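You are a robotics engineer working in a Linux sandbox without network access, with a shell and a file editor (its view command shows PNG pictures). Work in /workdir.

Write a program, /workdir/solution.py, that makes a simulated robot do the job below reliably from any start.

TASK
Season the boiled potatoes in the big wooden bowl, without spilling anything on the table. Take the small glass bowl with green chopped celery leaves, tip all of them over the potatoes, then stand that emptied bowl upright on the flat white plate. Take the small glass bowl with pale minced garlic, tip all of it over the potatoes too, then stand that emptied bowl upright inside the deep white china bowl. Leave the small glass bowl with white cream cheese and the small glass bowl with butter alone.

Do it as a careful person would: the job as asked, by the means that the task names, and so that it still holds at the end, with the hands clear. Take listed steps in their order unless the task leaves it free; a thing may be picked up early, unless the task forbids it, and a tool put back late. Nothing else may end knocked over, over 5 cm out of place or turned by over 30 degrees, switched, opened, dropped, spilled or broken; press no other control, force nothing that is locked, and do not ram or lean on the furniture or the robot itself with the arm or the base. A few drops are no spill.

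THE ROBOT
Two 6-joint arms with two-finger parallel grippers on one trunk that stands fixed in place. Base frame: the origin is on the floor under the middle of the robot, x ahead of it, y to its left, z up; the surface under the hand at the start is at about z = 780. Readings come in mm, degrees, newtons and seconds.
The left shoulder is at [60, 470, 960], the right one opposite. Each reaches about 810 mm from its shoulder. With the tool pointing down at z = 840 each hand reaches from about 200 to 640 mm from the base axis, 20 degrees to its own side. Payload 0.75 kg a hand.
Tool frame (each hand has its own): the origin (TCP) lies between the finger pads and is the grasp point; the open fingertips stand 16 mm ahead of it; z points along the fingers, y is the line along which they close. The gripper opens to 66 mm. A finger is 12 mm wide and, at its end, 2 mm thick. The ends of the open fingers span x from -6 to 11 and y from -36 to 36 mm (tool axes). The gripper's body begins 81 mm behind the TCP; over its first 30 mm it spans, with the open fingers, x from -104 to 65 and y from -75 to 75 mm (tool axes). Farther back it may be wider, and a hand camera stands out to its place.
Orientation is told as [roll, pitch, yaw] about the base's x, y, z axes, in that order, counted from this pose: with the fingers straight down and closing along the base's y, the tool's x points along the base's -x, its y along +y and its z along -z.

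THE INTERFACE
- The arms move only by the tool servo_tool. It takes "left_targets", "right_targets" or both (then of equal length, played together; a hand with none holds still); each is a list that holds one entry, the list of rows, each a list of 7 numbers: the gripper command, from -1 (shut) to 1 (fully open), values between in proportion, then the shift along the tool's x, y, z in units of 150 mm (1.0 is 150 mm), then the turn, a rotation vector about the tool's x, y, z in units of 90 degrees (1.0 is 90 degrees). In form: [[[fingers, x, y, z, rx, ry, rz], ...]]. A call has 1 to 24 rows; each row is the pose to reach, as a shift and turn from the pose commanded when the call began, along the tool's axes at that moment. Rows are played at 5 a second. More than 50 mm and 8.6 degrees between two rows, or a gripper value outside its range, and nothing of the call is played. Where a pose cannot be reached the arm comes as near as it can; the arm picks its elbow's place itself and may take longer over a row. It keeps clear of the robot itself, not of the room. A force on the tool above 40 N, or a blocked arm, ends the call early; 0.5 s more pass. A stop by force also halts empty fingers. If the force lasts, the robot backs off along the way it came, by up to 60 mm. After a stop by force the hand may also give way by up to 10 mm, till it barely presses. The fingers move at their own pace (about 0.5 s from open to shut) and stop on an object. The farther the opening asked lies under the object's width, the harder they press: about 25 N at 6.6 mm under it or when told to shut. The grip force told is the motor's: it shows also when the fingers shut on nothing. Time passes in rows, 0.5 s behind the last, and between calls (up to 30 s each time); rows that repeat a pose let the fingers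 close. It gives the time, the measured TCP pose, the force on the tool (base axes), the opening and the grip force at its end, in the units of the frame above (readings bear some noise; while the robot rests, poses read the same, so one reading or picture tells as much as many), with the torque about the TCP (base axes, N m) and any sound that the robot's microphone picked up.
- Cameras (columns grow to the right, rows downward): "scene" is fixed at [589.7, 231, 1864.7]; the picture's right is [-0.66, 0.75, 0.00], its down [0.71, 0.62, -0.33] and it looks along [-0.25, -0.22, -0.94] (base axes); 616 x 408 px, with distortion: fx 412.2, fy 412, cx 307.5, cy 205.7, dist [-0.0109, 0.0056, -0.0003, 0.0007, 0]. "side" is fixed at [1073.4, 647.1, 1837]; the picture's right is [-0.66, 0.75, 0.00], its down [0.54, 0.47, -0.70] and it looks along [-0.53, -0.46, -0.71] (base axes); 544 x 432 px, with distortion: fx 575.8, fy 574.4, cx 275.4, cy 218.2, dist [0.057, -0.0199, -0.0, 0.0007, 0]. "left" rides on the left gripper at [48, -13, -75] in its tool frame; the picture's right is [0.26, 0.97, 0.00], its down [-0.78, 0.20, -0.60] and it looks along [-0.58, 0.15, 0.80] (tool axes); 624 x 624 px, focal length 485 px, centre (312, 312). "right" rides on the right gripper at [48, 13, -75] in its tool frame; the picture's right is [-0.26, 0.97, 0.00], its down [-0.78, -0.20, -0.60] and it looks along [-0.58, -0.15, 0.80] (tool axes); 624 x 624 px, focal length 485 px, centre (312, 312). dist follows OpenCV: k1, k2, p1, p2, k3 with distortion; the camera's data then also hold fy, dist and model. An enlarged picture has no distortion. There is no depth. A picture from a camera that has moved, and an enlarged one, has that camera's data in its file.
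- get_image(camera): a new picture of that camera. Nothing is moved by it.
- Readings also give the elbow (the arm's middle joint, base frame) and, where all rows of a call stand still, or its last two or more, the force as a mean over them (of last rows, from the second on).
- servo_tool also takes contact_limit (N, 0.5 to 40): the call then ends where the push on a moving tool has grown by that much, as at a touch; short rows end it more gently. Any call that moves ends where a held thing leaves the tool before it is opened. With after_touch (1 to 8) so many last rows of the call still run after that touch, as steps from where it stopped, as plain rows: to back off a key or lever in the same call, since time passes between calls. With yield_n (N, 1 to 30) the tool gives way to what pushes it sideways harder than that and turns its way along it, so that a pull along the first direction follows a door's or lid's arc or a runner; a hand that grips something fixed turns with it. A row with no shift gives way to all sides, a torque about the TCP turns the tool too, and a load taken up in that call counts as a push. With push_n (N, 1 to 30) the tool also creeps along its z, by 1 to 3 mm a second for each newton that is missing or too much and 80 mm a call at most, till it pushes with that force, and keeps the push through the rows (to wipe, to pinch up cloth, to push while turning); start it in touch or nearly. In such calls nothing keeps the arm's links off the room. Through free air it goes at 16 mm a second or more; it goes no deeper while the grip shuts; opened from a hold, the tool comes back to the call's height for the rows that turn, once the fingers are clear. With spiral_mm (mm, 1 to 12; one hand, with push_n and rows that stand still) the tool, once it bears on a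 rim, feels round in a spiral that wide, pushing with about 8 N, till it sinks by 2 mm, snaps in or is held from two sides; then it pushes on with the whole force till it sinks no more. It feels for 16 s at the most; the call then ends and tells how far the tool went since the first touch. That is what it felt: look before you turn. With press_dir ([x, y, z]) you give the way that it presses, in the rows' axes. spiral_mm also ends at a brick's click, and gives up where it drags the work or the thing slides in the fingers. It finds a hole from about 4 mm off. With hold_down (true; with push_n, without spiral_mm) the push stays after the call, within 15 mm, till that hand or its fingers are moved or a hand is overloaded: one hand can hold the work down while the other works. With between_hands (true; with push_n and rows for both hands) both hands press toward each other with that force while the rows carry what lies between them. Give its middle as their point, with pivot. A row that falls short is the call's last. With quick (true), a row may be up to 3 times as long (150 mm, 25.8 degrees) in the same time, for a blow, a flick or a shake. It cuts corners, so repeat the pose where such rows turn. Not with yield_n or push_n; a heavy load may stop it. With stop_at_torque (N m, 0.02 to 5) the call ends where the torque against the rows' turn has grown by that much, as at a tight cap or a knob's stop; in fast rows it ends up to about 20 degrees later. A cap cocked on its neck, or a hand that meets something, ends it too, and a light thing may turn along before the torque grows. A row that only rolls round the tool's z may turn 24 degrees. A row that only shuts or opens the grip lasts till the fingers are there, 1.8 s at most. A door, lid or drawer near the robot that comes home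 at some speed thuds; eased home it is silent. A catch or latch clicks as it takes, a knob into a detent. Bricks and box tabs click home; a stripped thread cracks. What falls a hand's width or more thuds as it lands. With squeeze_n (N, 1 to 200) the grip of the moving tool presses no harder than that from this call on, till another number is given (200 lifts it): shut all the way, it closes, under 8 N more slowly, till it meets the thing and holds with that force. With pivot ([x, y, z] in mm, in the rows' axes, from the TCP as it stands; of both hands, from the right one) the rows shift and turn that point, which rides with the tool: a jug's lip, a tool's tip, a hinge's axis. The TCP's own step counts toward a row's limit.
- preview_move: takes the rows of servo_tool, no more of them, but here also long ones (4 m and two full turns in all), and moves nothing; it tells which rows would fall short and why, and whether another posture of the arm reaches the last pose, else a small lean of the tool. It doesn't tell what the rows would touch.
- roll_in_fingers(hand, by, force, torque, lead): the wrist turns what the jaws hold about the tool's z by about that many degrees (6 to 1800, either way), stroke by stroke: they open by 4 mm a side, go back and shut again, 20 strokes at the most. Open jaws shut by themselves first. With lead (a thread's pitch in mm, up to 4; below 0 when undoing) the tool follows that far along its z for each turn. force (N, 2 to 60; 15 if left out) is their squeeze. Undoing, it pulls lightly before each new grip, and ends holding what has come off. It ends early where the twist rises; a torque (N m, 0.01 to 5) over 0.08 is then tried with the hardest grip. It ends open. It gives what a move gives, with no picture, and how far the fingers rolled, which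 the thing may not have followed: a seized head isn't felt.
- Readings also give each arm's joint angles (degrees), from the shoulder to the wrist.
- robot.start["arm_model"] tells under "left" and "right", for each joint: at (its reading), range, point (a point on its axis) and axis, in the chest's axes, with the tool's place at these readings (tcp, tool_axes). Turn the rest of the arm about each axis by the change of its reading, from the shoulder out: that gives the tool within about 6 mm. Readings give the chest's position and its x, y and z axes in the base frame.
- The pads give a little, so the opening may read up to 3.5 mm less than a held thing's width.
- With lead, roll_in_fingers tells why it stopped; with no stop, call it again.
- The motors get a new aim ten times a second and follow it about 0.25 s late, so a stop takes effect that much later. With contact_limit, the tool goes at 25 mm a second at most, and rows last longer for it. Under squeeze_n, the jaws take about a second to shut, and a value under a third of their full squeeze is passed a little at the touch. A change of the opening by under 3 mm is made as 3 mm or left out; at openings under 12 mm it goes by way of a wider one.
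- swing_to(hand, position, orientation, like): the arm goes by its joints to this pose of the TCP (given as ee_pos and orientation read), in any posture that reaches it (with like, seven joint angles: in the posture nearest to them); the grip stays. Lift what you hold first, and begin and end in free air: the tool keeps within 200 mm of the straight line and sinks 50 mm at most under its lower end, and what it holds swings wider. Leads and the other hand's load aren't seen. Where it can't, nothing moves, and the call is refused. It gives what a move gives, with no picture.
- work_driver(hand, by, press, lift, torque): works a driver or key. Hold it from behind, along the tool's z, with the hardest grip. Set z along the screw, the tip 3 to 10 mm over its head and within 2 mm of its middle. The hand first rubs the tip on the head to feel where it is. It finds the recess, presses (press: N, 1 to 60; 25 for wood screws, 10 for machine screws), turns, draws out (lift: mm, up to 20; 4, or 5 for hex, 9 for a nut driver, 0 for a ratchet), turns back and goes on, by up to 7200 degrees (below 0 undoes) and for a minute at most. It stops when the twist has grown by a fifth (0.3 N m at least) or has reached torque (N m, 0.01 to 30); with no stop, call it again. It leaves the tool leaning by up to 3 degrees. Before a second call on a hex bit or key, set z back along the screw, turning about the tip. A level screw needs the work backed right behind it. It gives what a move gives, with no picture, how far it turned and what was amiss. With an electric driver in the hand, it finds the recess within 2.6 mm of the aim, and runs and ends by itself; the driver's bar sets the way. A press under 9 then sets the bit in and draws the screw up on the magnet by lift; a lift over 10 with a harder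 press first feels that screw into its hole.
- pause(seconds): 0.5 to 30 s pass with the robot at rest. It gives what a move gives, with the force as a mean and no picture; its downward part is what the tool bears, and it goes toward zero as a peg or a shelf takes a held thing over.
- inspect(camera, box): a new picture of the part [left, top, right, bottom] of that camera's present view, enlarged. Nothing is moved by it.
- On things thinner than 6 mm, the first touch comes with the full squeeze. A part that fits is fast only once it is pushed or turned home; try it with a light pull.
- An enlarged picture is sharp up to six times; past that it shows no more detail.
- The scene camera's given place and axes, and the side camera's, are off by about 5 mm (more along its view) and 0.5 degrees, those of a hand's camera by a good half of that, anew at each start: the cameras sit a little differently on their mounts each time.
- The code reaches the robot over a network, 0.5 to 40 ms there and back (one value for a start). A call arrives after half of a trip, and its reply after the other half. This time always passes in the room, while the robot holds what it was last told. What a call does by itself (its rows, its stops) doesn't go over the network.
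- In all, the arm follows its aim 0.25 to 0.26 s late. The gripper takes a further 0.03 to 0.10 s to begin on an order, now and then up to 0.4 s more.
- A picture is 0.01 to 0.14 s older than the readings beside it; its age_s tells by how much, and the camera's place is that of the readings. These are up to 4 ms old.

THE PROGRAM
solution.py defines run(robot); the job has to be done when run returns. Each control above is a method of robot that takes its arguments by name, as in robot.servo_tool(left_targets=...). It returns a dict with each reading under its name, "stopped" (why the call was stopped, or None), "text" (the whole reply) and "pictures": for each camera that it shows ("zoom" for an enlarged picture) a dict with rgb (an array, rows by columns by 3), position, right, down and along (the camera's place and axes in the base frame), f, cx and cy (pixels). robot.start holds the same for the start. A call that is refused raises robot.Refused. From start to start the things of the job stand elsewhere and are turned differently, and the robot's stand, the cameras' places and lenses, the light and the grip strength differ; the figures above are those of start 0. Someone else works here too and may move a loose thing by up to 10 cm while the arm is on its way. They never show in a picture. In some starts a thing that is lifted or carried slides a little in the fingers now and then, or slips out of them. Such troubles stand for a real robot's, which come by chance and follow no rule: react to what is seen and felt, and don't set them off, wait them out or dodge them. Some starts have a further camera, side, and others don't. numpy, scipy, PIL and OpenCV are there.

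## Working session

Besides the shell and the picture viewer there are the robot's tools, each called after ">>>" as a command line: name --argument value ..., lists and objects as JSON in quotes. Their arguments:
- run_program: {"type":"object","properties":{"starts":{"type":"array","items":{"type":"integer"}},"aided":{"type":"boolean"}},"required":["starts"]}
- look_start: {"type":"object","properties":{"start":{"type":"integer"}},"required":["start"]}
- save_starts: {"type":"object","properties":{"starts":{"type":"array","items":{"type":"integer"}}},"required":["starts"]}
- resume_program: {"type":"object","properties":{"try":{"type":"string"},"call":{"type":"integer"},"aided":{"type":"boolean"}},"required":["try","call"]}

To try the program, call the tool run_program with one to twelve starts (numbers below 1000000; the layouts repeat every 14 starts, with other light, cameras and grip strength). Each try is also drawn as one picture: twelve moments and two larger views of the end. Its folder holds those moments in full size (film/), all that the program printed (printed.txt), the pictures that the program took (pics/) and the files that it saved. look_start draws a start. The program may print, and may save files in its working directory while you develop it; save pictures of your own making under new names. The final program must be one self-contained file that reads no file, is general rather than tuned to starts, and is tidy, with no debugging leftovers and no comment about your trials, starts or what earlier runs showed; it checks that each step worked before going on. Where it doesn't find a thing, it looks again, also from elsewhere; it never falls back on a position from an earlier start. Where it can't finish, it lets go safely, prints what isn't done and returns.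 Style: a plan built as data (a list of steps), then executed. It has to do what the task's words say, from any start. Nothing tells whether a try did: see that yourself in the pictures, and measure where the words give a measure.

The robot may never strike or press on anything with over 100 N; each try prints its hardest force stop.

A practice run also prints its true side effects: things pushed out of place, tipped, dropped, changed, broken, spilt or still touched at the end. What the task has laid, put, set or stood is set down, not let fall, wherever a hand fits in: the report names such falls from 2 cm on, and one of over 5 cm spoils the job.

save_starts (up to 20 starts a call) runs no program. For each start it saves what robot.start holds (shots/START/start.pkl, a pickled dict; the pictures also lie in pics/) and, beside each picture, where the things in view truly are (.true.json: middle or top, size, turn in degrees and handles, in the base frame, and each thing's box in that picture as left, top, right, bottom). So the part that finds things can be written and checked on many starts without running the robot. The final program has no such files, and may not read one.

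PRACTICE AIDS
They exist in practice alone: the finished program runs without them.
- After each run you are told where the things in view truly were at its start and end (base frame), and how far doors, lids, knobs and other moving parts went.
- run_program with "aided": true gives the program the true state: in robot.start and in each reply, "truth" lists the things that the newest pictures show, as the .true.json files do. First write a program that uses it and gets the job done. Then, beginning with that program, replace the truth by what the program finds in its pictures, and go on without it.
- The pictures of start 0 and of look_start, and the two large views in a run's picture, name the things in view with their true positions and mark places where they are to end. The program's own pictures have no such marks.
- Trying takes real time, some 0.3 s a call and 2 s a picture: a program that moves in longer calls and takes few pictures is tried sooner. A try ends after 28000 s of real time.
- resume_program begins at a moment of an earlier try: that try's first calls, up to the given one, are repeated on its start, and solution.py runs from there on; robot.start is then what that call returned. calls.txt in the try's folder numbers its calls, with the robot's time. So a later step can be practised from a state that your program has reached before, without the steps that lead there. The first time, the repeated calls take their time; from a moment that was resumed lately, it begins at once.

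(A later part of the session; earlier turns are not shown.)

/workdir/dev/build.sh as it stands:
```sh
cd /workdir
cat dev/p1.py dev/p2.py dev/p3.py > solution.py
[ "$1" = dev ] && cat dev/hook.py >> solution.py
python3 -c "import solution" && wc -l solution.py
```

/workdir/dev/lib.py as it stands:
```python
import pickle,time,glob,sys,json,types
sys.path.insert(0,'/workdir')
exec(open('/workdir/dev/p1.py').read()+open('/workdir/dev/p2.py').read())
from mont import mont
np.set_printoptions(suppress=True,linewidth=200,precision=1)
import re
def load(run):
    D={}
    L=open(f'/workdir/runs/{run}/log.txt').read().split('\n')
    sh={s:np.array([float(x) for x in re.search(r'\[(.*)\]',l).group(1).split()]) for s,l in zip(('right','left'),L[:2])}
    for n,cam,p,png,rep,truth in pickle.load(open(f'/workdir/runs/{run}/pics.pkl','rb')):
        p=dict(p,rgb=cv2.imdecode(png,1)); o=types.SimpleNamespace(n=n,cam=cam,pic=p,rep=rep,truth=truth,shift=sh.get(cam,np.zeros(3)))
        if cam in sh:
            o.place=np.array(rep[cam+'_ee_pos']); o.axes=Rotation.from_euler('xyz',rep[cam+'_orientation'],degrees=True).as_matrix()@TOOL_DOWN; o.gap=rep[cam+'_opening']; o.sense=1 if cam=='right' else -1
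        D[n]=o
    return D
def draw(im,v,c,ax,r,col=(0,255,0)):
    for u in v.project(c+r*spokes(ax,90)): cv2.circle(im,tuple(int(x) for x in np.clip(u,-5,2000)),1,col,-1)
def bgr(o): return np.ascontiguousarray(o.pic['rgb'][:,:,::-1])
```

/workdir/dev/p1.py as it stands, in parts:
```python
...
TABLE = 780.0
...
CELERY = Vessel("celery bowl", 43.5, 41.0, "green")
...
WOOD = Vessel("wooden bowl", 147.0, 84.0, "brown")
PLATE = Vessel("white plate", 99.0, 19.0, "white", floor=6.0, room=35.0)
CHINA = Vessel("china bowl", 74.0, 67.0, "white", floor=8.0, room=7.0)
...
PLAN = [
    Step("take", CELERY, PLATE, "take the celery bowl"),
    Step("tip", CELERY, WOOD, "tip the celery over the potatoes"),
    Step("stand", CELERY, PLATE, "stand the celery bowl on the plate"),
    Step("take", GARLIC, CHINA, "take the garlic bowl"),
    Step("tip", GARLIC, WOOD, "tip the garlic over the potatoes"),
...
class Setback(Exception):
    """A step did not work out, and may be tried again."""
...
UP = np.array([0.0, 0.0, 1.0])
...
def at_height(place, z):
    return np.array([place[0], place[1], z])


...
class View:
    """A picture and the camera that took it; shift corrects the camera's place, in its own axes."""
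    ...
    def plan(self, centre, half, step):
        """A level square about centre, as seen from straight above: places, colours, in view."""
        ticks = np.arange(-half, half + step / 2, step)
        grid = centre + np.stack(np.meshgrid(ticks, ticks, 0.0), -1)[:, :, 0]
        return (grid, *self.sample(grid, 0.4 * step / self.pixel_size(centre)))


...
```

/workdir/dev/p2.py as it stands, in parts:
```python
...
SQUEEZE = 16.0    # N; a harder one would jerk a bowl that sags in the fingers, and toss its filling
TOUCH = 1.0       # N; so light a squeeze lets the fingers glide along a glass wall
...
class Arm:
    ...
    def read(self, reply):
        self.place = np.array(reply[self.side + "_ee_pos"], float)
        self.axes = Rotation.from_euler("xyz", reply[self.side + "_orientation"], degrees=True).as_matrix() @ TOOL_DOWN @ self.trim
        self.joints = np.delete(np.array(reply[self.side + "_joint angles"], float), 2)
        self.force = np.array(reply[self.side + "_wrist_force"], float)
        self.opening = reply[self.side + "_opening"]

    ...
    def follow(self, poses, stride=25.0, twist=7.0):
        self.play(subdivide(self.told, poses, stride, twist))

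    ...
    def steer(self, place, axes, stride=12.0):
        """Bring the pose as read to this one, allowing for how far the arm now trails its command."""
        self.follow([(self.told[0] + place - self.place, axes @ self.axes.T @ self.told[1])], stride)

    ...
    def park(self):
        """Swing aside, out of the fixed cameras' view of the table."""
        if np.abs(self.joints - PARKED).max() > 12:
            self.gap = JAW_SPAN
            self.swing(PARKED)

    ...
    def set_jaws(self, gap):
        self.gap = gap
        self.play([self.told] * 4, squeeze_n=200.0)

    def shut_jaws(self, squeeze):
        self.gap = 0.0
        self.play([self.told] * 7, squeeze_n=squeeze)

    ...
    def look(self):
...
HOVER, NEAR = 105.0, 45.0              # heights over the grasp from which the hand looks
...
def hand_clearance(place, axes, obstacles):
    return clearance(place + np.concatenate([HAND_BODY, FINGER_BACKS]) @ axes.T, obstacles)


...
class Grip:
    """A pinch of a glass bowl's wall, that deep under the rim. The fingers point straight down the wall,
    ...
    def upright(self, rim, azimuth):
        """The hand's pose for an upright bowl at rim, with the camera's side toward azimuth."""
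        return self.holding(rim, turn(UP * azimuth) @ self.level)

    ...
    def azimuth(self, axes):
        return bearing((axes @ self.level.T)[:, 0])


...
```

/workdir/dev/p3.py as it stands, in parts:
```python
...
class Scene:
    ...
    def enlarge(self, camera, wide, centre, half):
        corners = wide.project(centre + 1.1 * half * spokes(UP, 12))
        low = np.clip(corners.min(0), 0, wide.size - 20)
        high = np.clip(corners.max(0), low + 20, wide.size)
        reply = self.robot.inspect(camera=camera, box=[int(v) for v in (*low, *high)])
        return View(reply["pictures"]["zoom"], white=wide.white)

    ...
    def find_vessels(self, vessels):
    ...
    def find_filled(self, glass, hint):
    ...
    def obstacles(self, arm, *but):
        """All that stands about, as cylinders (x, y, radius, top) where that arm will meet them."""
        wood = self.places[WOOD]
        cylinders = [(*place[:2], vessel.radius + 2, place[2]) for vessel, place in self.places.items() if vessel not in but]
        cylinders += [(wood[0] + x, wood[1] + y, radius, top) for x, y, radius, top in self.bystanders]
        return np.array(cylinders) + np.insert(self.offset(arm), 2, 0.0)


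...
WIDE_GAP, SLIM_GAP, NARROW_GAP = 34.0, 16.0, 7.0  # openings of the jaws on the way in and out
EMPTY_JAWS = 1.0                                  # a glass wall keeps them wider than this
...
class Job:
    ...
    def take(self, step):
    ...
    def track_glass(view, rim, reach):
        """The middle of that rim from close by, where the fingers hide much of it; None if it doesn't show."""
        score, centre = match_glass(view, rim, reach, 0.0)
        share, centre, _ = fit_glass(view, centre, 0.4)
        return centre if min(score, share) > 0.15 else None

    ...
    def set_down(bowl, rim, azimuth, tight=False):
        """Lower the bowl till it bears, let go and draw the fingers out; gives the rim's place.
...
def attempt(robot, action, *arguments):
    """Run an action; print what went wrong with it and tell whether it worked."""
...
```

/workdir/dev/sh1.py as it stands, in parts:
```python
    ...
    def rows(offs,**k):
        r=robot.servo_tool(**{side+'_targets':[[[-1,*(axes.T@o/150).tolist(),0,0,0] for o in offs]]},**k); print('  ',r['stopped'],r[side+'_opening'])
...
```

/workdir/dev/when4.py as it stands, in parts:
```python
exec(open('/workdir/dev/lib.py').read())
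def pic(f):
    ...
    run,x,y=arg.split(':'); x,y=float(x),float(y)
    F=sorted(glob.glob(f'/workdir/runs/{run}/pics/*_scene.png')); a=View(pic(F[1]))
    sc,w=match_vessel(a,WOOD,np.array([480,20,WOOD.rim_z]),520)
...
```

View /workdir/tmp/a.png

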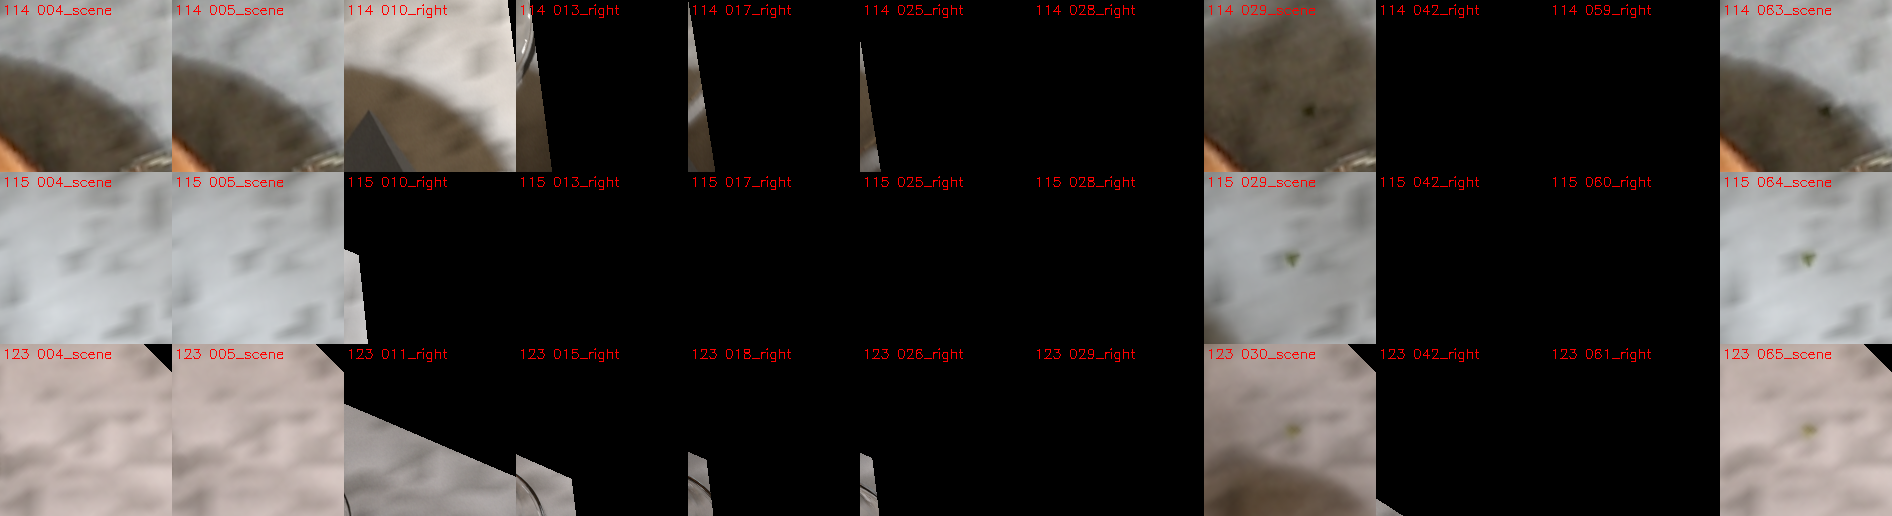

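View /workdir/runs/081_start113/film.png

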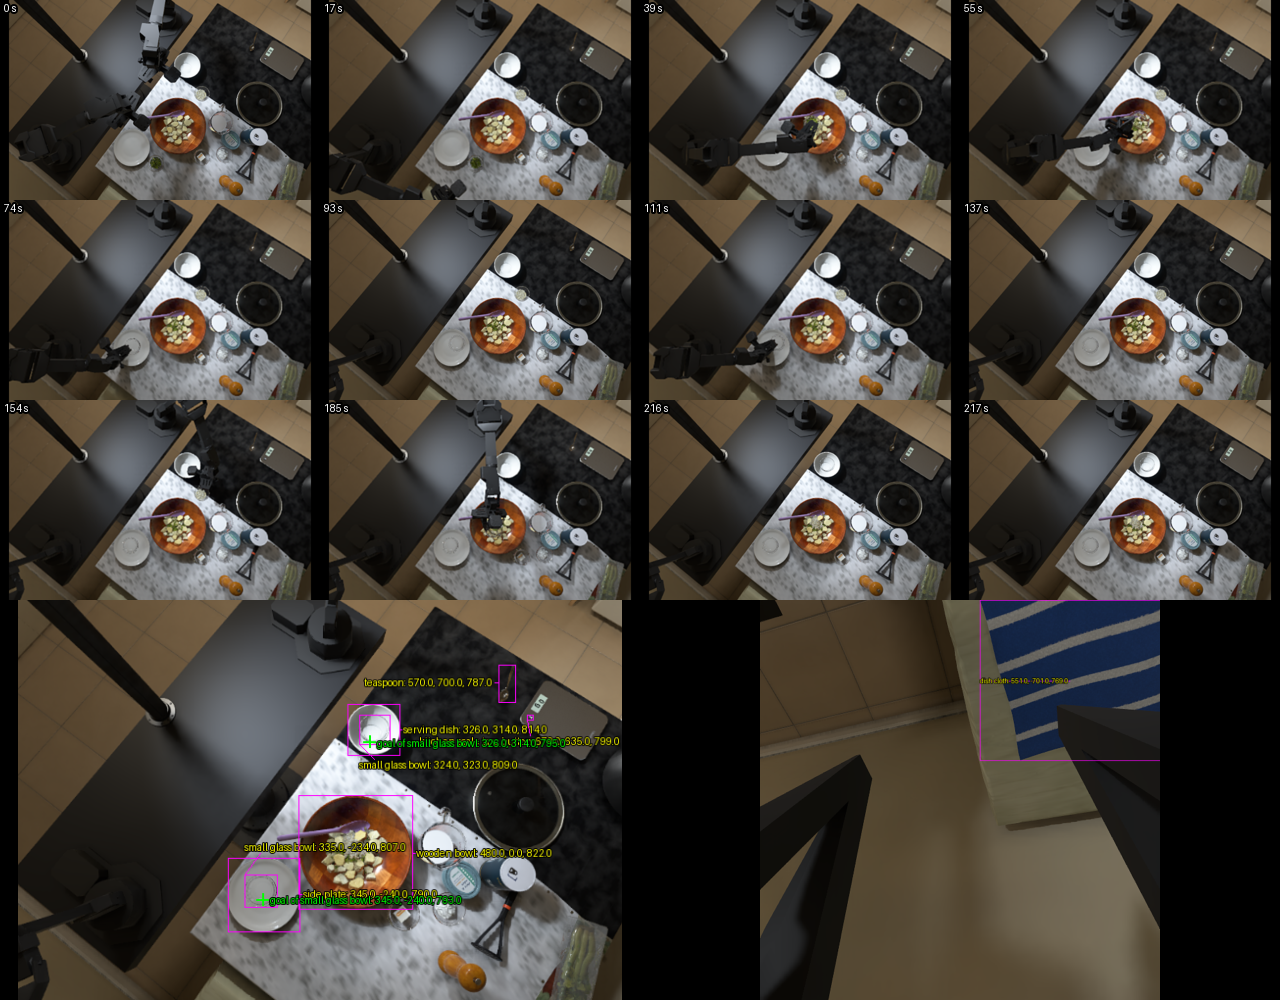

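```bash
cd /workdir && ls runs/081_start113/pics | grep png | tr '\n' ' '; sed -n 60,134p runs/081_start113/calls.txt | awk '{printf "%s:%s:%s ", $1,$2,substr($4,1,3)}'; cat runs/081_start113/printed.txt
```

```text
000_left.png 000_right.png 000_scene.png 000_side.png 004_scene.png 005_scene.png 006_zoom.png 010_right.png 013_right.png 017_right.png 025_right.png 028_right.png 029_scene.png 042_right.png 061_scene.png 062_scene.png 063_zoom.png 067_right.png 071_right.png 074_right.png 080_right.png 082_right.png 098_right.png 102_scene.png 103_scene.png 104_zoom.png 108_left.png 111_left.png 114_left.png 120_left.png 123_left.png 124_scene.png 134_left.png 152_left.png 155_scene.png 156_scene.png 157_zoom.png 158_scene.png 159_scene.png 160_zoom.png 60:107.7:ser 61:108.5:ser 62:109.2:ser 63:111.3:ser 64:111.3:get 65:114.1:ser 66:114.1:get 67:115.8:ser 68:116.9:ser 69:118.6:ser 70:119.3:ser 71:120.0:ser 72:120.7:ser 73:121.4:ser 74:122.2:ser 75:122.9:ser 76:123.6:ser 77:125.1:ser 78:127.2:ser 79:128.6:ser 80:128.6:get 81:134.4:ser 82:137.1:ser 83:137.1:get 84:138.2:get 85:138.2:ins 86:143.8:ser 87:146.5:ser 88:146.5:get 89:148.7:ser 90:149.7:ser 91:149.7:get 92:150.7:ser 93:151.6:ser 94:151.7:get 95:153.3:ser 96:154.2:ser 97:155.0:ser 98:157.1:ser 99:157.1:get 100:163.6:ser 101:163.6:get 102:163.7:get 103:169.1:ser 104:174.4:ser 105:177.6:ser 106:179.9:ser 107:185.2:ser 108:190.1:ser 109:194.4:ser 110:194.4:get 111:195.8:ser 112:197.0:ser 113:198.1:ser 114:198.8:ser 115:199.6:ser 116:200.3:ser 117:201.0:ser 118:201.7:ser 119:202.4:ser 120:203.2:ser 121:203.9:ser 122:204.6:ser 123:206.1:ser 124:208.3:ser 125:209.4:ser 126:209.4:get 127:215.1:ser 128:216.2:ser 129:216.2:get 130:216.5:get 131:216.6:ins 132:216.6:get 133:216.9:get 134:216.9:ins Trouble: the right arm was stopped: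 stopped in row 1 (right hand): the held thing left the tool; the commanded pose is now the measured one.
Both bowls are emptied over the potatoes and stand in their places.
```

```bash
cd /workdir && for s in 114 115 123; do sed -n 8,26p runs/081_start$s/calls.txt | awk '{printf "%s:%s:%s ", $1,$2,substr($4,1,3)}'; echo; done
cat > solution.py <<'E'
def run(robot):
    robot.get_image(camera="scene")
    robot.get_image(camera="right")
    s = robot.start
    print({k: s[k] for k in s if k.startswith("right") and "joint" not in k and "elbow" not in k})
    print([(t["centre"], t["tilt"]) for t in robot.get_image(camera="right")["truth"] if t["name"] == "small glass bowl"])
E
```

```text
8:17.1:get 9:19.5:ser 10:20.4:ser 11:20.5:get 12:21.6:ser 13:22.5:ser 14:22.6:get 15:24.3:ser 16:25.0:ser 17:27.2:ser 18:28.4:ser 19:29.7:ser 20:31.6:ser 21:31.7:get 22:38.4:ser 23:38.4:get 24:38.6:get 25:44.2:ser 26:49.7:ser 
8:16.9:get 9:19.3:ser 10:20.0:ser 11:20.0:get 12:21.1:ser 13:22.2:ser 14:22.2:get 15:23.9:ser 16:24.6:ser 17:26.7:ser 18:28.0:ser 19:28.7:ser 20:30.6:ser 21:30.6:get 22:36.9:ser 23:36.9:get 24:37.0:get 25:42.4:ser 26:47.8:ser 
8:19.2:ser 9:19.2:get 10:21.6:ser 11:22.5:ser 12:22.5:get 13:23.6:ser 14:24.6:ser 15:24.6:get 16:26.3:ser 17:27.0:ser 18:29.0:ser 19:30.2:ser 20:31.5:ser 21:33.5:ser 22:33.5:get 23:40.3:ser 24:40.4:get 25:40.5:get 26:46.0:ser 
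```

>>> resume_program --try "081_start115" --call 21 --aided true

```text
start 115: the program ran to its end; ended at 31 s after 3 calls; force stops 0; side effects: herb bowl is still touched; picture: runs/082_start115/film.png
truly, at the start (base frame, mm): small glass bowl middle [550.0, -230.0, 801.0], turned -90.0 degrees; wooden bowl middle [530.0, 0.0, 822.0], turned -90.0 degrees; side plate middle [395.0, -240.0, 790.0], turned -90.0 degrees; small glass bowl middle [545.0, 264.0, 801.0], turned 3.0 degrees; serving dish middle [366.0, 296.0, 814.0], turned -111.0 degrees; serving spoon middle [434.0, -4.0, 845.0], turned -134.0 degrees; potato piece middle [457.0, 11.0, 798.0], turned -89.0 degrees; potato piece middle [481.0, -2.0, 815.0], turned -97.0 degrees; potato piece middle [520.0, 45.0, 814.0], turned -86.0 degrees; potato piece middle [473.0, -19.0, 798.0], turned -93.0 degrees; potato piece middle [502.0, 24.0, 797.0], turned -91.0 degrees; potato piece middle [513.0, 0.0, 811.0], turned -85.0 degrees; potato piece middle [509.0, -40.0, 814.0], turned -89.0 degrees; potato piece middle [534.0, 22.0, 809.0], turned -97.0 degrees; dish cloth middle [601.0, -701.0, 769.0], its own corners [[434.0, -573.0, 769.0], [471.0, -857.0, 769.0], [759.0, -825.0, 769.0], [721.0, -540.0, 770.0]], 100% lying open; potato piece middle [487.0, -59.0, 800.0], turned -90.0 degrees
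truly, at the end (base frame, mm): small glass bowl middle [551.0, -231.0, 801.0], turned -92.0 degrees; wooden bowl middle [530.0, 0.0, 822.0], turned -90.0 degrees; side plate middle [395.0, -240.0, 790.0], turned -90.0 degrees; small glass bowl middle [545.0, 264.0, 801.0], turned 3.0 degrees; serving dish middle [366.0, 296.0, 814.0], turned -111.0 degrees; potato piece middle [539.0, -93.0, 807.0], turned -90.0 degrees; potato piece middle [548.0, -81.0, 802.0], turned -95.0 degrees; potato piece middle [504.0, -75.0, 801.0], turned -92.0 degrees; potato piece middle [520.0, -66.0, 793.0], turned -90.0 degrees; potato piece middle [531.0, -61.0, 814.0], turned -83.0 degrees; potato piece middle [487.0, -59.0, 800.0], turned -90.0 degrees; potato piece middle [587.0, -68.0, 812.0], turned -89.0 degrees; potato piece middle [556.0, -59.0, 816.0], turned -80.0 degrees; potato piece middle [509.0, -40.0, 814.0], turned -89.0 degrees; potato piece middle [540.0, -38.0, 814.0], turned -91.0 degrees; potato piece middle [494.0, -38.0, 794.0], turned -98.0 degrees
{'right_ee_pos': [516.6, -244.9, 808.9], 'right_orientation': [-18.8, 1.6, 126.3], 'right_wrist_force': [-11.7, -5.4, 7.4], 'right_wrist_torque': [0.19, -0.3, -0.07], 'right_opening': 2.7, 'right_grasp_force': 14.6}
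[([551.0, -231.0, 801.0], 1), ([545.0, 264.0, 801.0], 0)]
```

>>> resume_program --try "081_start123" --call 22 --aided true

```text
start 123: the program ran to its end; ended at 34 s after 3 calls; force stops 0; side effects: herb bowl is still touched; picture: runs/083_start123/film.png
truly, at the start (base frame, mm): small glass bowl middle [600.0, -180.0, 801.0], turned -90.0 degrees; wooden bowl middle [580.0, 50.0, 822.0], turned -90.0 degrees; side plate middle [445.0, -190.0, 790.0], turned -90.0 degrees; small glass bowl middle [590.0, 359.0, 801.0], turned -176.0 degrees; serving dish middle [428.0, 317.0, 814.0], turned -56.0 degrees; serving spoon middle [484.0, 46.0, 845.0], turned -134.0 degrees; potato piece middle [507.0, 61.0, 798.0], turned -89.0 degrees; potato piece middle [531.0, 47.0, 815.0], turned -97.0 degrees; potato piece middle [521.0, 75.0, 795.0], turned -89.0 degrees; potato piece middle [537.0, -10.0, 800.0], turned -90.0 degrees; potato piece middle [523.0, 30.0, 798.0], turned -93.0 degrees; potato piece middle [554.0, -25.0, 801.0], turned -92.0 degrees; potato piece middle [559.0, 10.0, 814.0], turned -89.0 degrees; potato piece middle [570.0, 95.0, 814.0], turned -86.0 degrees; potato piece middle [544.0, 12.0, 794.0], turned -98.0 degrees; potato piece middle [552.0, 74.0, 797.0], turned -91.0 degrees
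truly, at the end (base frame, mm): small glass bowl middle [600.0, -177.0, 801.0], turned -89.0 degrees; wooden bowl middle [580.0, 50.0, 822.0], turned -90.0 degrees; side plate middle [445.0, -190.0, 790.0], turned -90.0 degrees; small glass bowl middle [590.0, 359.0, 801.0], turned -176.0 degrees; serving dish middle [428.0, 317.0, 814.0], turned -56.0 degrees; potato piece middle [589.0, -43.0, 807.0], turned -90.0 degrees; potato piece middle [598.0, -31.0, 802.0], turned -95.0 degrees; potato piece middle [554.0, -25.0, 801.0], turned -92.0 degrees; potato piece middle [570.0, -16.0, 793.0], turned -90.0 degrees; potato piece middle [619.0, -18.0, 796.0], turned -100.0 degrees; potato piece middle [581.0, -11.0, 814.0], turned -83.0 degrees; potato piece middle [537.0, -10.0, 800.0], turned -90.0 degrees; potato piece middle [637.0, -18.0, 812.0], turned -89.0 degrees; potato piece middle [606.0, -9.0, 816.0], turned -80.0 degrees; potato piece middle [559.0, 10.0, 814.0], turned -89.0 degrees; potato piece middle [590.0, 12.0, 814.0], turned -91.0 degrees
{'right_ee_pos': [567.7, -197.0, 808.0], 'right_orientation': [-18.0, -1.2, 126.8], 'right_wrist_force': [-0.1, 0.0, 7.9], 'right_wrist_torque': [-0.19, 0.23, 0.09], 'right_opening': 2.5, 'right_grasp_force': 16.2}
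[([600.0, -177.0, 801.0], 2), ([590.0, 359.0, 801.0], 0)]
```

>>> resume_program --try "081_start114" --call 21 --aided true

```text
start 114: the program ran to its end; ended at 32 s after 3 calls; force stops 0; side effects: herb bowl is still touched; picture: runs/084_start114/film.png
truly, at the start (base frame, mm): small glass bowl middle [550.0, -230.0, 801.0], turned -90.0 degrees; wooden bowl middle [530.0, 0.0, 822.0], turned -90.0 degrees; side plate middle [372.0, -261.0, 790.0], turned -89.0 degrees; small glass bowl middle [543.0, 277.0, 801.0], turned -84.0 degrees; serving dish middle [358.0, 255.0, 814.0], turned 161.0 degrees; serving spoon middle [434.0, -4.0, 845.0], turned -134.0 degrees; potato piece middle [457.0, 11.0, 798.0], turned -89.0 degrees; potato piece middle [481.0, -2.0, 815.0], turned -97.0 degrees; potato piece middle [471.0, 25.0, 795.0], turned -89.0 degrees; potato piece middle [473.0, -19.0, 798.0], turned -93.0 degrees; potato piece middle [520.0, 45.0, 814.0], turned -86.0 degrees; potato piece middle [502.0, 24.0, 797.0], turned -91.0 degrees; potato piece middle [513.0, 0.0, 811.0], turned -85.0 degrees; potato piece middle [509.0, -40.0, 814.0], turned -89.0 degrees; potato piece middle [534.0, 22.0, 809.0], turned -97.0 degrees; potato piece middle [528.0, 42.0, 796.0], turned -89.0 degrees
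truly, at the end (base frame, mm): small glass bowl middle [550.0, -228.0, 802.0], turned -89.0 degrees; wooden bowl middle [530.0, 0.0, 822.0], turned -90.0 degrees; side plate middle [372.0, -261.0, 790.0], turned -89.0 degrees; small glass bowl middle [543.0, 277.0, 801.0], turned -84.0 degrees; serving dish middle [358.0, 255.0, 814.0], turned 161.0 degrees; potato piece middle [539.0, -93.0, 807.0], turned -90.0 degrees; potato piece middle [548.0, -81.0, 802.0], turned -95.0 degrees; potato piece middle [504.0, -75.0, 801.0], turned -92.0 degrees; potato piece middle [520.0, -66.0, 793.0], turned -90.0 degrees; potato piece middle [531.0, -61.0, 814.0], turned -83.0 degrees; potato piece middle [487.0, -59.0, 800.0], turned -90.0 degrees; potato piece middle [587.0, -68.0, 812.0], turned -89.0 degrees; potato piece middle [556.0, -59.0, 816.0], turned -80.0 degrees; potato piece middle [509.0, -40.0, 814.0], turned -89.0 degrees; potato piece middle [540.0, -38.0, 814.0], turned -91.0 degrees; potato piece middle [584.0, -48.0, 797.0], turned -70.0 degrees
{'right_ee_pos': [517.2, -248.5, 807.7], 'right_orientation': [-18.1, -1.0, 124.8], 'right_wrist_force': [-2.5, -3.6, 10.6], 'right_wrist_torque': [0.01, 0.2, -0.01], 'right_opening': 2.7, 'right_grasp_force': 14.6}
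[([550.0, -228.0, 802.0], 3), ([543.0, 277.0, 801.0], 0)]
```

```bash
cd /workdir && cat > dev/when5.py <<'E'
exec(open('/workdir/dev/lib.py').read())
def pic(f):
    j=json.load(open(f[:-4]+'.json')); j['rgb']=cv2.imread(f)[:,:,::-1]
    return j
ims=[]
for arg in sys.argv[1:]:
    run,x,y=arg.split(':'); c=np.array([float(x),float(y),TABLE])
    f=sorted(glob.glob(f'/workdir/runs/{run}/pics/*_scene.png'))[-1]
    g,im,ok=View(pic(f)).plan(c,70,0.6)
    im=(255*(im/255.)**0.7).astype(np.uint8)[:,:,::-1].copy(); cv2.putText(im,run,(2,14),0,0.45,(0,0,255),1); ims.append(im)
cv2.imwrite('/workdir/tmp/a.png',np.hstack(ims))
E
python3 dev/when5.py 082_start115:777:-222 083_start123:702:-204 084_start114:700:-125
```

```text
(no output)
```

View /workdir/tmp/a.png

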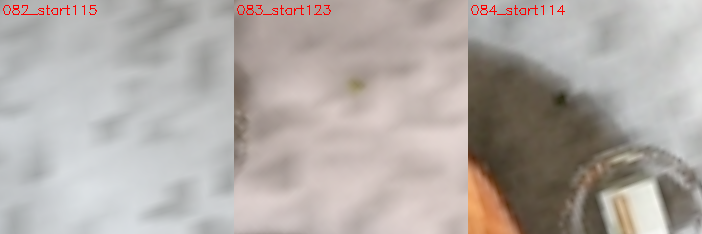

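>>> resume_program --try "081_start123" --call 20 --aided true

```text
start 123: the program ran to its end; ended at 32 s after 3 calls; force stops 0; side effects: herb bowl is still touched; picture: runs/085_start123/film.png
truly, at the start (base frame, mm): small glass bowl middle [600.0, -180.0, 801.0], turned -90.0 degrees; wooden bowl middle [580.0, 50.0, 822.0], turned -90.0 degrees; side plate middle [445.0, -190.0, 790.0], turned -90.0 degrees; small glass bowl middle [590.0, 359.0, 801.0], turned -176.0 degrees; serving dish middle [428.0, 317.0, 814.0], turned -56.0 degrees; serving spoon middle [484.0, 46.0, 845.0], turned -134.0 degrees; potato piece middle [507.0, 61.0, 798.0], turned -89.0 degrees; potato piece middle [531.0, 47.0, 815.0], turned -97.0 degrees; potato piece middle [521.0, 75.0, 795.0], turned -89.0 degrees; potato piece middle [537.0, -10.0, 800.0], turned -90.0 degrees; potato piece middle [523.0, 30.0, 798.0], turned -93.0 degrees; potato piece middle [554.0, -25.0, 801.0], turned -92.0 degrees; potato piece middle [559.0, 10.0, 814.0], turned -89.0 degrees; potato piece middle [570.0, 95.0, 814.0], turned -86.0 degrees; potato piece middle [544.0, 12.0, 794.0], turned -98.0 degrees; potato piece middle [552.0, 74.0, 797.0], turned -91.0 degrees
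truly, at the end (base frame, mm): small glass bowl middle [599.0, -178.0, 803.0], turned -89.0 degrees; wooden bowl middle [580.0, 50.0, 822.0], turned -90.0 degrees; side plate middle [445.0, -190.0, 790.0], turned -90.0 degrees; small glass bowl middle [590.0, 359.0, 801.0], turned -176.0 degrees; serving dish middle [428.0, 317.0, 814.0], turned -56.0 degrees; potato piece middle [589.0, -43.0, 807.0], turned -90.0 degrees; potato piece middle [598.0, -31.0, 802.0], turned -95.0 degrees; potato piece middle [554.0, -25.0, 801.0], turned -92.0 degrees; potato piece middle [570.0, -16.0, 793.0], turned -90.0 degrees; potato piece middle [619.0, -18.0, 796.0], turned -100.0 degrees; potato piece middle [581.0, -11.0, 814.0], turned -83.0 degrees; potato piece middle [537.0, -10.0, 800.0], turned -90.0 degrees; potato piece middle [637.0, -18.0, 812.0], turned -89.0 degrees; potato piece middle [606.0, -9.0, 816.0], turned -80.0 degrees; potato piece middle [559.0, 10.0, 814.0], turned -89.0 degrees; potato piece middle [590.0, 12.0, 814.0], turned -91.0 degrees
{'right_ee_pos': [566.9, -197.6, 807.5], 'right_orientation': [-17.8, -1.1, 126.9], 'right_wrist_force': [-16.9, -8.8, 6.4], 'right_wrist_torque': [-0.02, -0.12, -0.05], 'right_opening': 3.8, 'right_grasp_force': 3.0}
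[([599.0, -178.0, 803.0], 5), ([590.0, 359.0, 801.0], 0)]
```

>>> resume_program --try "081_start114" --call 19 --aided true

```text
start 114: the program ran to its end; ended at 30 s after 3 calls; force stops 0; side effects: herb bowl is still touched; picture: runs/086_start114/film.png
truly, at the start (base frame, mm): small glass bowl middle [550.0, -230.0, 801.0], turned -90.0 degrees; wooden bowl middle [530.0, 0.0, 822.0], turned -90.0 degrees; side plate middle [372.0, -261.0, 790.0], turned -89.0 degrees; small glass bowl middle [543.0, 277.0, 801.0], turned -84.0 degrees; serving dish middle [358.0, 255.0, 814.0], turned 161.0 degrees; serving spoon middle [434.0, -4.0, 845.0], turned -134.0 degrees; potato piece middle [457.0, 11.0, 798.0], turned -89.0 degrees; potato piece middle [481.0, -2.0, 815.0], turned -97.0 degrees; potato piece middle [471.0, 25.0, 795.0], turned -89.0 degrees; potato piece middle [473.0, -19.0, 798.0], turned -93.0 degrees; potato piece middle [520.0, 45.0, 814.0], turned -86.0 degrees; potato piece middle [502.0, 24.0, 797.0], turned -91.0 degrees; potato piece middle [513.0, 0.0, 811.0], turned -85.0 degrees; potato piece middle [509.0, -40.0, 814.0], turned -89.0 degrees; potato piece middle [534.0, 22.0, 809.0], turned -97.0 degrees; potato piece middle [528.0, 42.0, 796.0], turned -89.0 degrees
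truly, at the end (base frame, mm): small glass bowl middle [549.0, -230.0, 803.0], turned -89.0 degrees; wooden bowl middle [530.0, 0.0, 822.0], turned -90.0 degrees; side plate middle [372.0, -261.0, 790.0], turned -89.0 degrees; small glass bowl middle [543.0, 277.0, 801.0], turned -84.0 degrees; serving dish middle [358.0, 255.0, 814.0], turned 161.0 degrees; potato piece middle [539.0, -93.0, 807.0], turned -90.0 degrees; potato piece middle [548.0, -81.0, 802.0], turned -95.0 degrees; potato piece middle [504.0, -75.0, 801.0], turned -92.0 degrees; potato piece middle [520.0, -66.0, 793.0], turned -90.0 degrees; potato piece middle [531.0, -61.0, 814.0], turned -83.0 degrees; potato piece middle [487.0, -59.0, 800.0], turned -90.0 degrees; potato piece middle [587.0, -68.0, 812.0], turned -89.0 degrees; potato piece middle [556.0, -59.0, 816.0], turned -80.0 degrees; potato piece middle [509.0, -40.0, 814.0], turned -89.0 degrees; potato piece middle [540.0, -38.0, 814.0], turned -91.0 degrees; potato piece middle [584.0, -48.0, 797.0], turned -70.0 degrees
{'right_ee_pos': [515.9, -249.5, 807.1], 'right_orientation': [-17.6, -0.9, 124.8], 'right_wrist_force': [-4.2, -2.8, 8.1], 'right_wrist_torque': [-0.07, 0.34, 0.02], 'right_opening': 4.0, 'right_grasp_force': 2.9}
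[([549.0, -230.0, 803.0], 8), ([543.0, 277.0, 801.0], 0)]
```

```bash
cd /workdir && python3 dev/when5.py 085_start123:702:-204 086_start114:700:-125 && python3 - <<'E'
import cv2,glob,numpy as np
top=cv2.imread('tmp/a.png'); rows=[]
for r in ('085_start123','083_start123','086_start114','084_start114','082_start115'):
    f=sorted(glob.glob(f'runs/{r}/pics/*_right.png'))[-1]; im=cv2.imread(f)[60:480,130:550]; im=(255*(im/255.)**0.7).astype(np.uint8)
    cv2.putText(im,r,(2,14),0,0.5,(0,0,255),1); rows.append(im)
B=np.hstack(rows); T=np.zeros((top.shape[0],B.shape[1],3),np.uint8); T[:,:top.shape[1]]=top
cv2.imwrite('tmp/a.png',np.vstack([T,B]))
E
```

```text
(no output)
```

View /workdir/tmp/a.png

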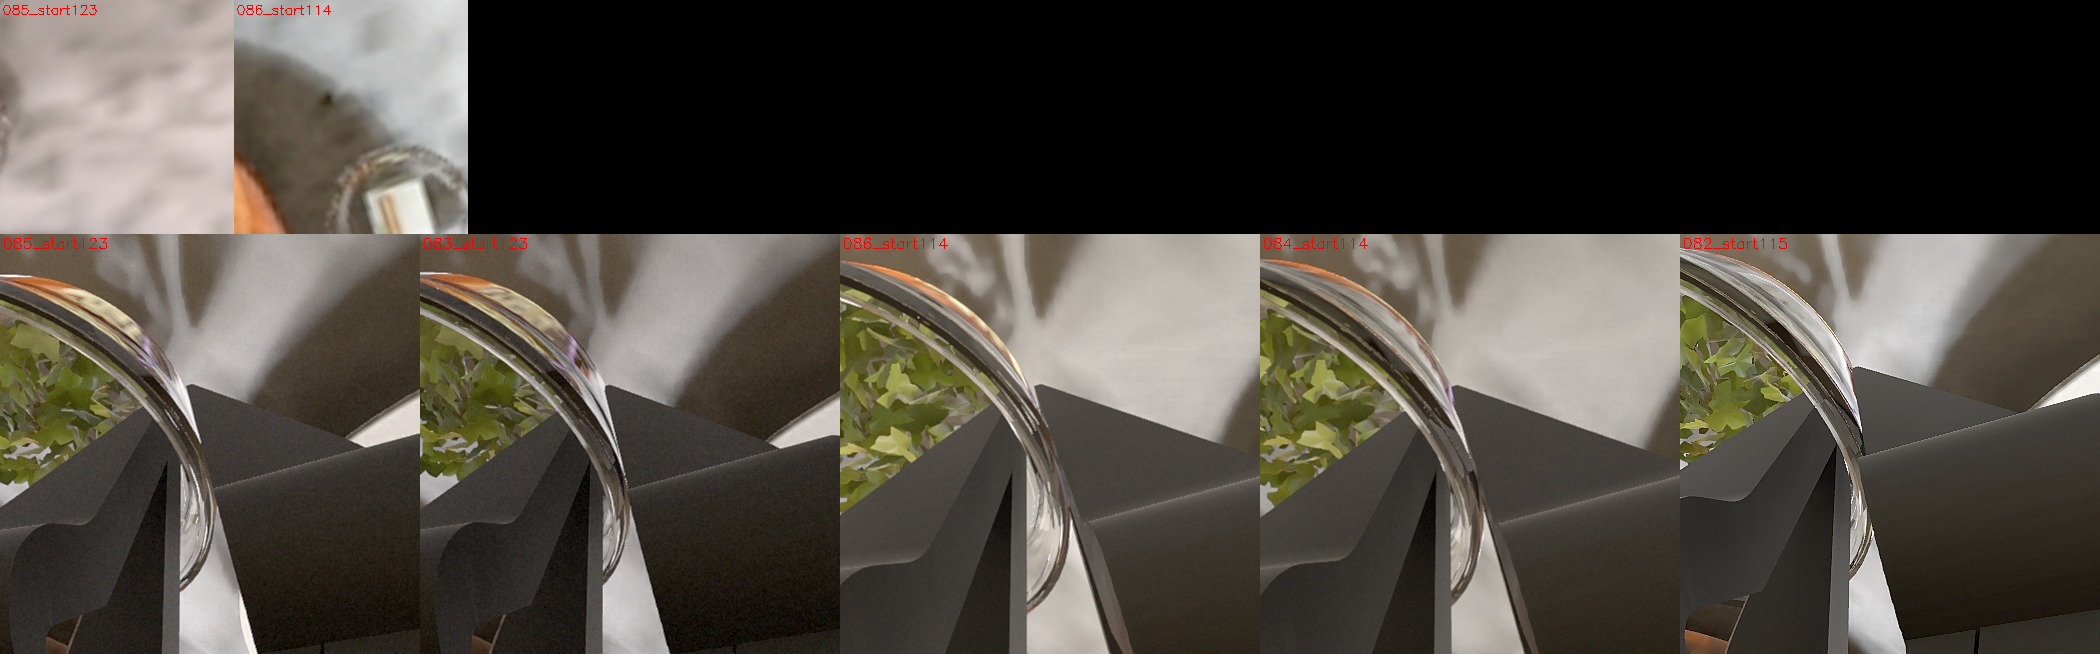

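```bash
cd /workdir && cp dev/final_081.py solution.py && ls -lt dev/*.py | head -32 | awk '{print $8,$9,$5}' | tr '\n' ';'; echo; cat dev/e9.py | cut -c1-220 | head -70; grep -h "grip .* ->" runs/07[0-9]_*/log.txt runs/080_*/log.txt | awk '{print $2, $4, $5}' | awk '{d=$1-$2; if (d>2.5) printf "%s->%s; ", $1,$2}'
```

```text
19:19 dev/when5.py 519;19:12 dev/when4.py 893;19:02 dev/final_081.py 53842;18:54 dev/p3.py 19937;18:54 dev/p2.py 16098;18:54 dev/p3_078.py 19896;18:54 dev/p2_078.py 16104;18:47 dev/chunk.py 821;18:47 dev/crop2.py 726;18:47 dev/crop.py 666;18:46 dev/empty.py 463;18:34 dev/final_078.py 53807;18:34 dev/spoon2.py 619;18:34 dev/t11.py 1126;18:33 dev/spoon.py 362;18:33 dev/fin2.py 1020;18:33 dev/fin.py 606;18:21 dev/t10.py 723;18:21 dev/t8.py 1202;18:21 dev/p1.py 17807;18:17 dev/sh2.py 1790;17:48 dev/t9.py 682;17:43 dev/sh1.py 1465;17:38 dev/l4.py 638;17:37 dev/l2.py 1283;17:35 dev/l3.py 936;17:22 dev/aim.py 1360;17:02 dev/dep2.py 1134;16:50 dev/force_left.py 229;16:47 dev/tilt.py 563;16:46 dev/left.py 725;16:29 dev/tang.py 755;
def run(robot):
    V=open('/workdir/tmp/variants').read().split(); open('/workdir/tmp/variants','w').write(' '.join(V[1:])); v=V[0]; print(v)
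    side='right' if robot.start['right_opening']<10 else 'left'; sense=1 if side=='right' else -1
    ax=Rotation.from_euler('xyz',robot.start[side+'_orientation'],degrees=True).as_matrix()@TOOL_DOWN
    p0=np.array(robot.start[side+'_ee_pos']); g=Grip(sense); c=p0+ax@[0,-20*sense,18]; P=[]; rim=g.rim(p0,ax); axis=ax@g.axis
    def go(poses,**k):
        r=robot.servo_tool(**{side+'_targets':[[[-1,*(ax.T@(p-p0)/150).tolist(),*(turn_vector(ax.T@r)/90).tolist()] for p,r in poses]]},**k); print(r['stopped'],r[side+'_joint angles'])
    def pic():
        w=View(robot.get_image(camera='side')['pictures']['side']); u=w.project(c); h=75/w.pixel_size(c)
        P.append(robot.inspect(camera='side',box=[int(v) for v in (*(u-h),*(u+h))])['pictures']['zoom']['rgb'])
    pic()
    for v in v.split(','):
        if v=='shake': go([(p0+l*UP,ax) for l in (45,0,45,0,45,0,0)])
        if v=='side': d=unit(np.cross(axis,UP)); go([(p0+l*d,ax) for l in (20,-20,20,-20,20,-20,0,0)])
        if v=='spin': go([g.holding(rim,turn(axis*a)@ax) for a in (8,16,24,16,8,0,-8,-16,-24,-16,-8,0)])
        if v=='tilt': d=unit(np.cross(UP,axis)); go([g.holding(rim+a*2*UP,turn(d*a)@ax) for a in (7,14,21,21,14,7,0)])
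        if v=='roll': go([(p0,turn(ax[:,2]*a)@ax) for a in (12,-12,12,-12,12,-12,0,0)])
        pic()
    cv2.imwrite('z.png',np.hstack([cv2.resize((255*(np.asarray(p)/255.)**0.7).astype(np.uint8)[:,:,::-1],(300,300)) for p in P]))
9.1->5.1; 8.9->-5.1; 8.8->4.8; 9.3->5.3; 9.1->1.1; 7.5->1.5; 8.3->4.3; 8.9->4.9; 9.4->5.4; 8.6->4.6; 9.1->3.1; 9.3->5.3; 8.0->2.0; 
```

```bash
cd /workdir && for f in e7 e8 g5; do echo "== $f"; cut -c1-200 dev/$f.py | head -45; done; ls runs | awk -F_ '{c[$1]++} END{for(k in c) if (k>="044") printf "%s:%d ", k,c[k]}' | tr ' ' '\n' | sort | tr '\n' ' '
```

```text
== e7
import pickle
def run(robot):
    np.set_printoptions(suppress=True,linewidth=200,precision=1)
    V=open('/workdir/tmp/variants').read().split(); open('/workdir/tmp/variants','w').write(' '.join(V[1:])); sq=float(V[0]); print('squeeze',sq)
    S={'r':robot.start}; side='right' if robot.start['right_opening']<10 else 'left'; P=[]; sense=1 if side=='right' else -1
    def ax(): return Rotation.from_euler('xyz',S['r'][side+'_orientation'],degrees=True).as_matrix()@TOOL_DOWN
    A=ax(); out=[]
    def go(d,n,**k):
        S['r']=robot.servo_tool(**{side+'_targets':[[[-1,*(A.T@np.array(d,float)*(i+1)/n/150).tolist(),0,0,0] for i in range(n)]]},**k)
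    def lg(t):
        r=robot.get_image(camera=side); p=np.array(S['r'][side+'_ee_pos'])
        G=[t for t in r['truth'] if t['name']=='small glass bowl']
        g=min(G,key=lambda t:np.linalg.norm(t['centre']-p)) if G else dict(centre=p,tilt=-1)
        P.append(r['pictures'][side]['rgb']); v=View(r['pictures'][side]); v.mask_fingers(p,ax(),3)
        if 'pat' in S: sc=max(cv2.matchTemplate(Grip(sense,10-s).pattern(v,p,ax(),21.),S['pat'],cv2.TM_CCOEFF_NORMED).max() for s in range(-4,16,2))
        else: sc=1
        S['pat']=Grip(sense).pattern(v,p,ax())
        out.append('%s g%.1f f%.0f z%.0f T%d m%.0f%s'%(t,S['r'][side+'_opening'],S['r'][side+'_grasp_force'],((np.array(g['centre'])-p)@ax())[2],g['tilt'],sc*10,' STOP '+S['r']['stopped'] if S['r']['s
    go([0,0,0],7,squeeze_n=sq); lg('0')
    go([0,0,150],6); lg('a')
    for k in range(14):
        if S['r'][side+'_opening']<1: break
        go([-120*(-1)**k,0,0],5); lg(k)
    print(' | '.join(out))
    pickle.dump(P,open('e6.pkl','wb'))
== e8
import pickle
def run(robot):
    side='right' if robot.start['right_opening']<10 else 'left'; sense=1 if side=='right' else -1
    ax=Rotation.from_euler('xyz',robot.start[side+'_orientation'],degrees=True).as_matrix()@TOOL_DOWN
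    c=np.array(robot.start[side+'_ee_pos'])+ax@[0,-20*sense,18]; P=[]
    for cam in ('scene','side'):
        try: w=View(robot.get_image(camera=cam)['pictures'][cam])
        except robot.Refused: continue
        u=w.project(c); h=75/w.pixel_size(c)
        P.append(robot.inspect(camera=cam,box=[int(v) for v in (*(u-h),*(u+h))])['pictures']['zoom']['rgb'])
    P.append(robot.get_image(camera=side)['pictures'][side]['rgb'])
    cv2.imwrite('z.png',np.hstack([cv2.resize((255*(np.asarray(p)/255.)**0.7).astype(np.uint8)[:,:,::-1],(400,400)) for p in P]))
== g5
exec(open('/workdir/dev/lib.py').read())
def pattern(v,o,depth,half,step=0.3):
    g=Grip(o.sense,depth); flat=o.axes@g.level.T
    c=g.rim(o.place,o.axes)+flat@[OFF[0],OFF[1]*o.sense,-25]
    t=np.arange(-half,half+step/2,step)
    col,ok=v.sample(c+np.stack(np.meshgrid(t,t,0.0),-1)[:,:,0]@flat.T)
    lv=np.log(cv2.GaussianBlur(col.mean(-1),(0,0),1.0)+10)
    mag=np.hypot(cv2.Sobel(lv,cv2.CV_32F,1,0),cv2.Sobel(lv,cv2.CV_32F,0,1))
    ok=cv2.erode(ok.astype(np.uint8),np.ones((9,9),np.uint8)); mag=np.log(mag+0.05); return (mag-cv2.GaussianBlur(mag,(0,0),5))*ok,col*ok[...,None]
OFF=(2,1)
ims=[]
for run in sys.argv[1:]:
    D=load(run); print(run); ref=None
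    for n,o in D.items():
        if o.cam in('left','right'):
            if o.gap>5: ref=None; continue
            t0=time.time(); v=View(o.pic,o.shift); v.mask_fingers(o.place,o.axes,o.gap)
            G=[t for t in o.truth or [] if t['name']=='small glass bowl']
            tr=min(G,key=lambda t:np.linalg.norm(t['centre']-o.place)); c=(np.array(tr['centre'])-o.place)@o.axes
            if ref is None: ref,col=pattern(v,o,10,14); c0=c; ims.append(cv2.resize(col[:,:,::-1].astype(np.uint8),(230,230))); continue
            S=[cv2.matchTemplate(pattern(v,o,10-s,21)[0],ref,cv2.TM_CCOEFF_NORMED) for s in range(-4,24,2)]
            m=np.array([s.max() for s in S]); k=m.argmax(); at=np.unravel_index(S[k].argmax(),S[k].shape)
            print(n,o.cam[0],'gap %.1f'%o.gap,'slide',-4+2*k,'ncc %.2f'%m[k],(m*100).astype(int),np.array(at)*0.3-7,'true',c-c0,'%.2fs'%(time.time()-t0))
cv2.imwrite('/workdir/tmp/a.png',mont(ims,6))
044:5 045:1 046:1 047:1 048:1 049:1 050:1 051:1 052:1 053:2 054:3 055:3 056:1 057:1 058:1 059:1 060:4 061:4 062:12 063:4 064:8 065:6 066:6 067:1 068:1 069:1 070:1 071:1 072:1 073:1 074:1 075:1 076:1 077:12 078:12 079:1 080:6 081:12 082:1 083:1 084:1 085:1 086:1 
```

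```bash
cd /workdir && cat > dev/bench.py <<'E'


# ================= pinch benchmark (development only)
import pickle as _pk
VARIANTS = {
    'A': dict(up=0), 'B': dict(up=0, stride=1.5, stages=(5.0,)), 'H3': dict(up=3.5), 'H7': dict(up=7),
}
CYCLES = 32
P = {}
def _pinch(self, arm, azimuth, rim, tight, leafy):
    grip = Grip(arm.sense); up = P['up']
    def come_to(*heights, stride=12.0):
        place, axes = grip.upright(rim, azimuth)
        for height in heights:
            arm.steer(place - height * axes[:, 2], axes, stride)
    arm.gap = WIDE_GAP
    come_to(NEAR + 20, NEAR)
    rim = self.track_glass(arm.look(), rim, 14)
    if rim is None: raise Setback("lost")
    come_to(NEAR - 15, 15)
    closer = self.track_glass(arm.look(), rim, 10)
    rim = rim if closer is None else closer
    place, axes = grip.upright(rim, azimuth)
    if abs((place - arm.place) @ axes[:, 1]) > 5: come_to(13)
    arm.set_jaws(NARROW_GAP)
    come_to(P.get('shut', 9))
    P['d0'] = rim[2] - arm.place[2]
    arm.shut_jaws(TOUCH)
    come_to(*P.get('glide', (3 + up, -1 + up) if up < 5 else (-1 + up,)), stride=P.get('stride', 12.0))
    for s in P.get('stages', ()): arm.shut_jaws(s)
    arm.shut_jaws(SQUEEZE)
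    if not EMPTY_JAWS < arm.opening < NARROW_GAP: raise Setback("missed")
    return rim
Job.pinch = _pinch
def run(robot):
    job = Job(robot); step = PLAN[0]; bowl = job.bowls[CELERY]; sc = job.scene; R = []; names = list(VARIANTS)
    for arm in job.arms: arm.park()
    sc.find_vessels([WOOD, PLATE, CHINA]); sc.find_filled(CELERY, sc.places[PLATE]); home = sc.places[CELERY].copy()
    wide = sc.look('scene'); sc.find_vessels = lambda v: None; sc.look = lambda c: wide
    def shot():
        for arm in job.arms: arm.park()
        v = sc.enlarge('scene', wide, at_height(home, TABLE) + [90, -30, 0], 270)
        g, im, ok = v.plan(at_height(home, TABLE) + [90, -30, 0], 290, 1.0)
        return cv2.imencode('.png', (im * ok[..., None]).astype(np.uint8))[1]
    R.append(dict(v=None, im=shot())); first = int(abs(robot.start['right_ee_pos'][0]) * 10) % len(names); origin = None
    for k in range(CYCLES):
        name = names[(k + first) % len(names)]; P.clear(); P.update(VARIANTS[name]); rec = dict(v=name)
        try:
            job.take(step); arm = bowl.arm; rec.update(d0=P['d0'], d=bowl.grip.depth, gap=arm.opening)
            origin = bowl.origin if origin is None else origin
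            az = bowl.grip.azimuth(arm.axes); obs = sc.obstacles(arm, CELERY)
            az2 = max((az + 28, az - 28), key=lambda a: hand_clearance(*bowl.grip.upright(origin, a), obs))
            arm.follow([bowl.grip.upright(bowl.origin + 85 * UP, az), bowl.grip.upright(origin + 85 * UP, az2)])
            job.set_down(bowl, at_height(origin, bowl.origin[2]), az2)
        except (Setback, robot.Refused) as e:
            rec['err'] = str(e)[:40]; attempt(robot, job.recover)
            if bowl.grip is not None: attempt(robot, job.put_back, CELERY)
        rec['im'] = shot(); R.append(rec)
        if sum('err' in r for r in R[-3:]) == 3: break
    _pk.dump(R, open('bench.pkl', 'wb'))
E
sh dev/build.sh && cat dev/bench.py >> solution.py
```

```text
1129 solution.py
```

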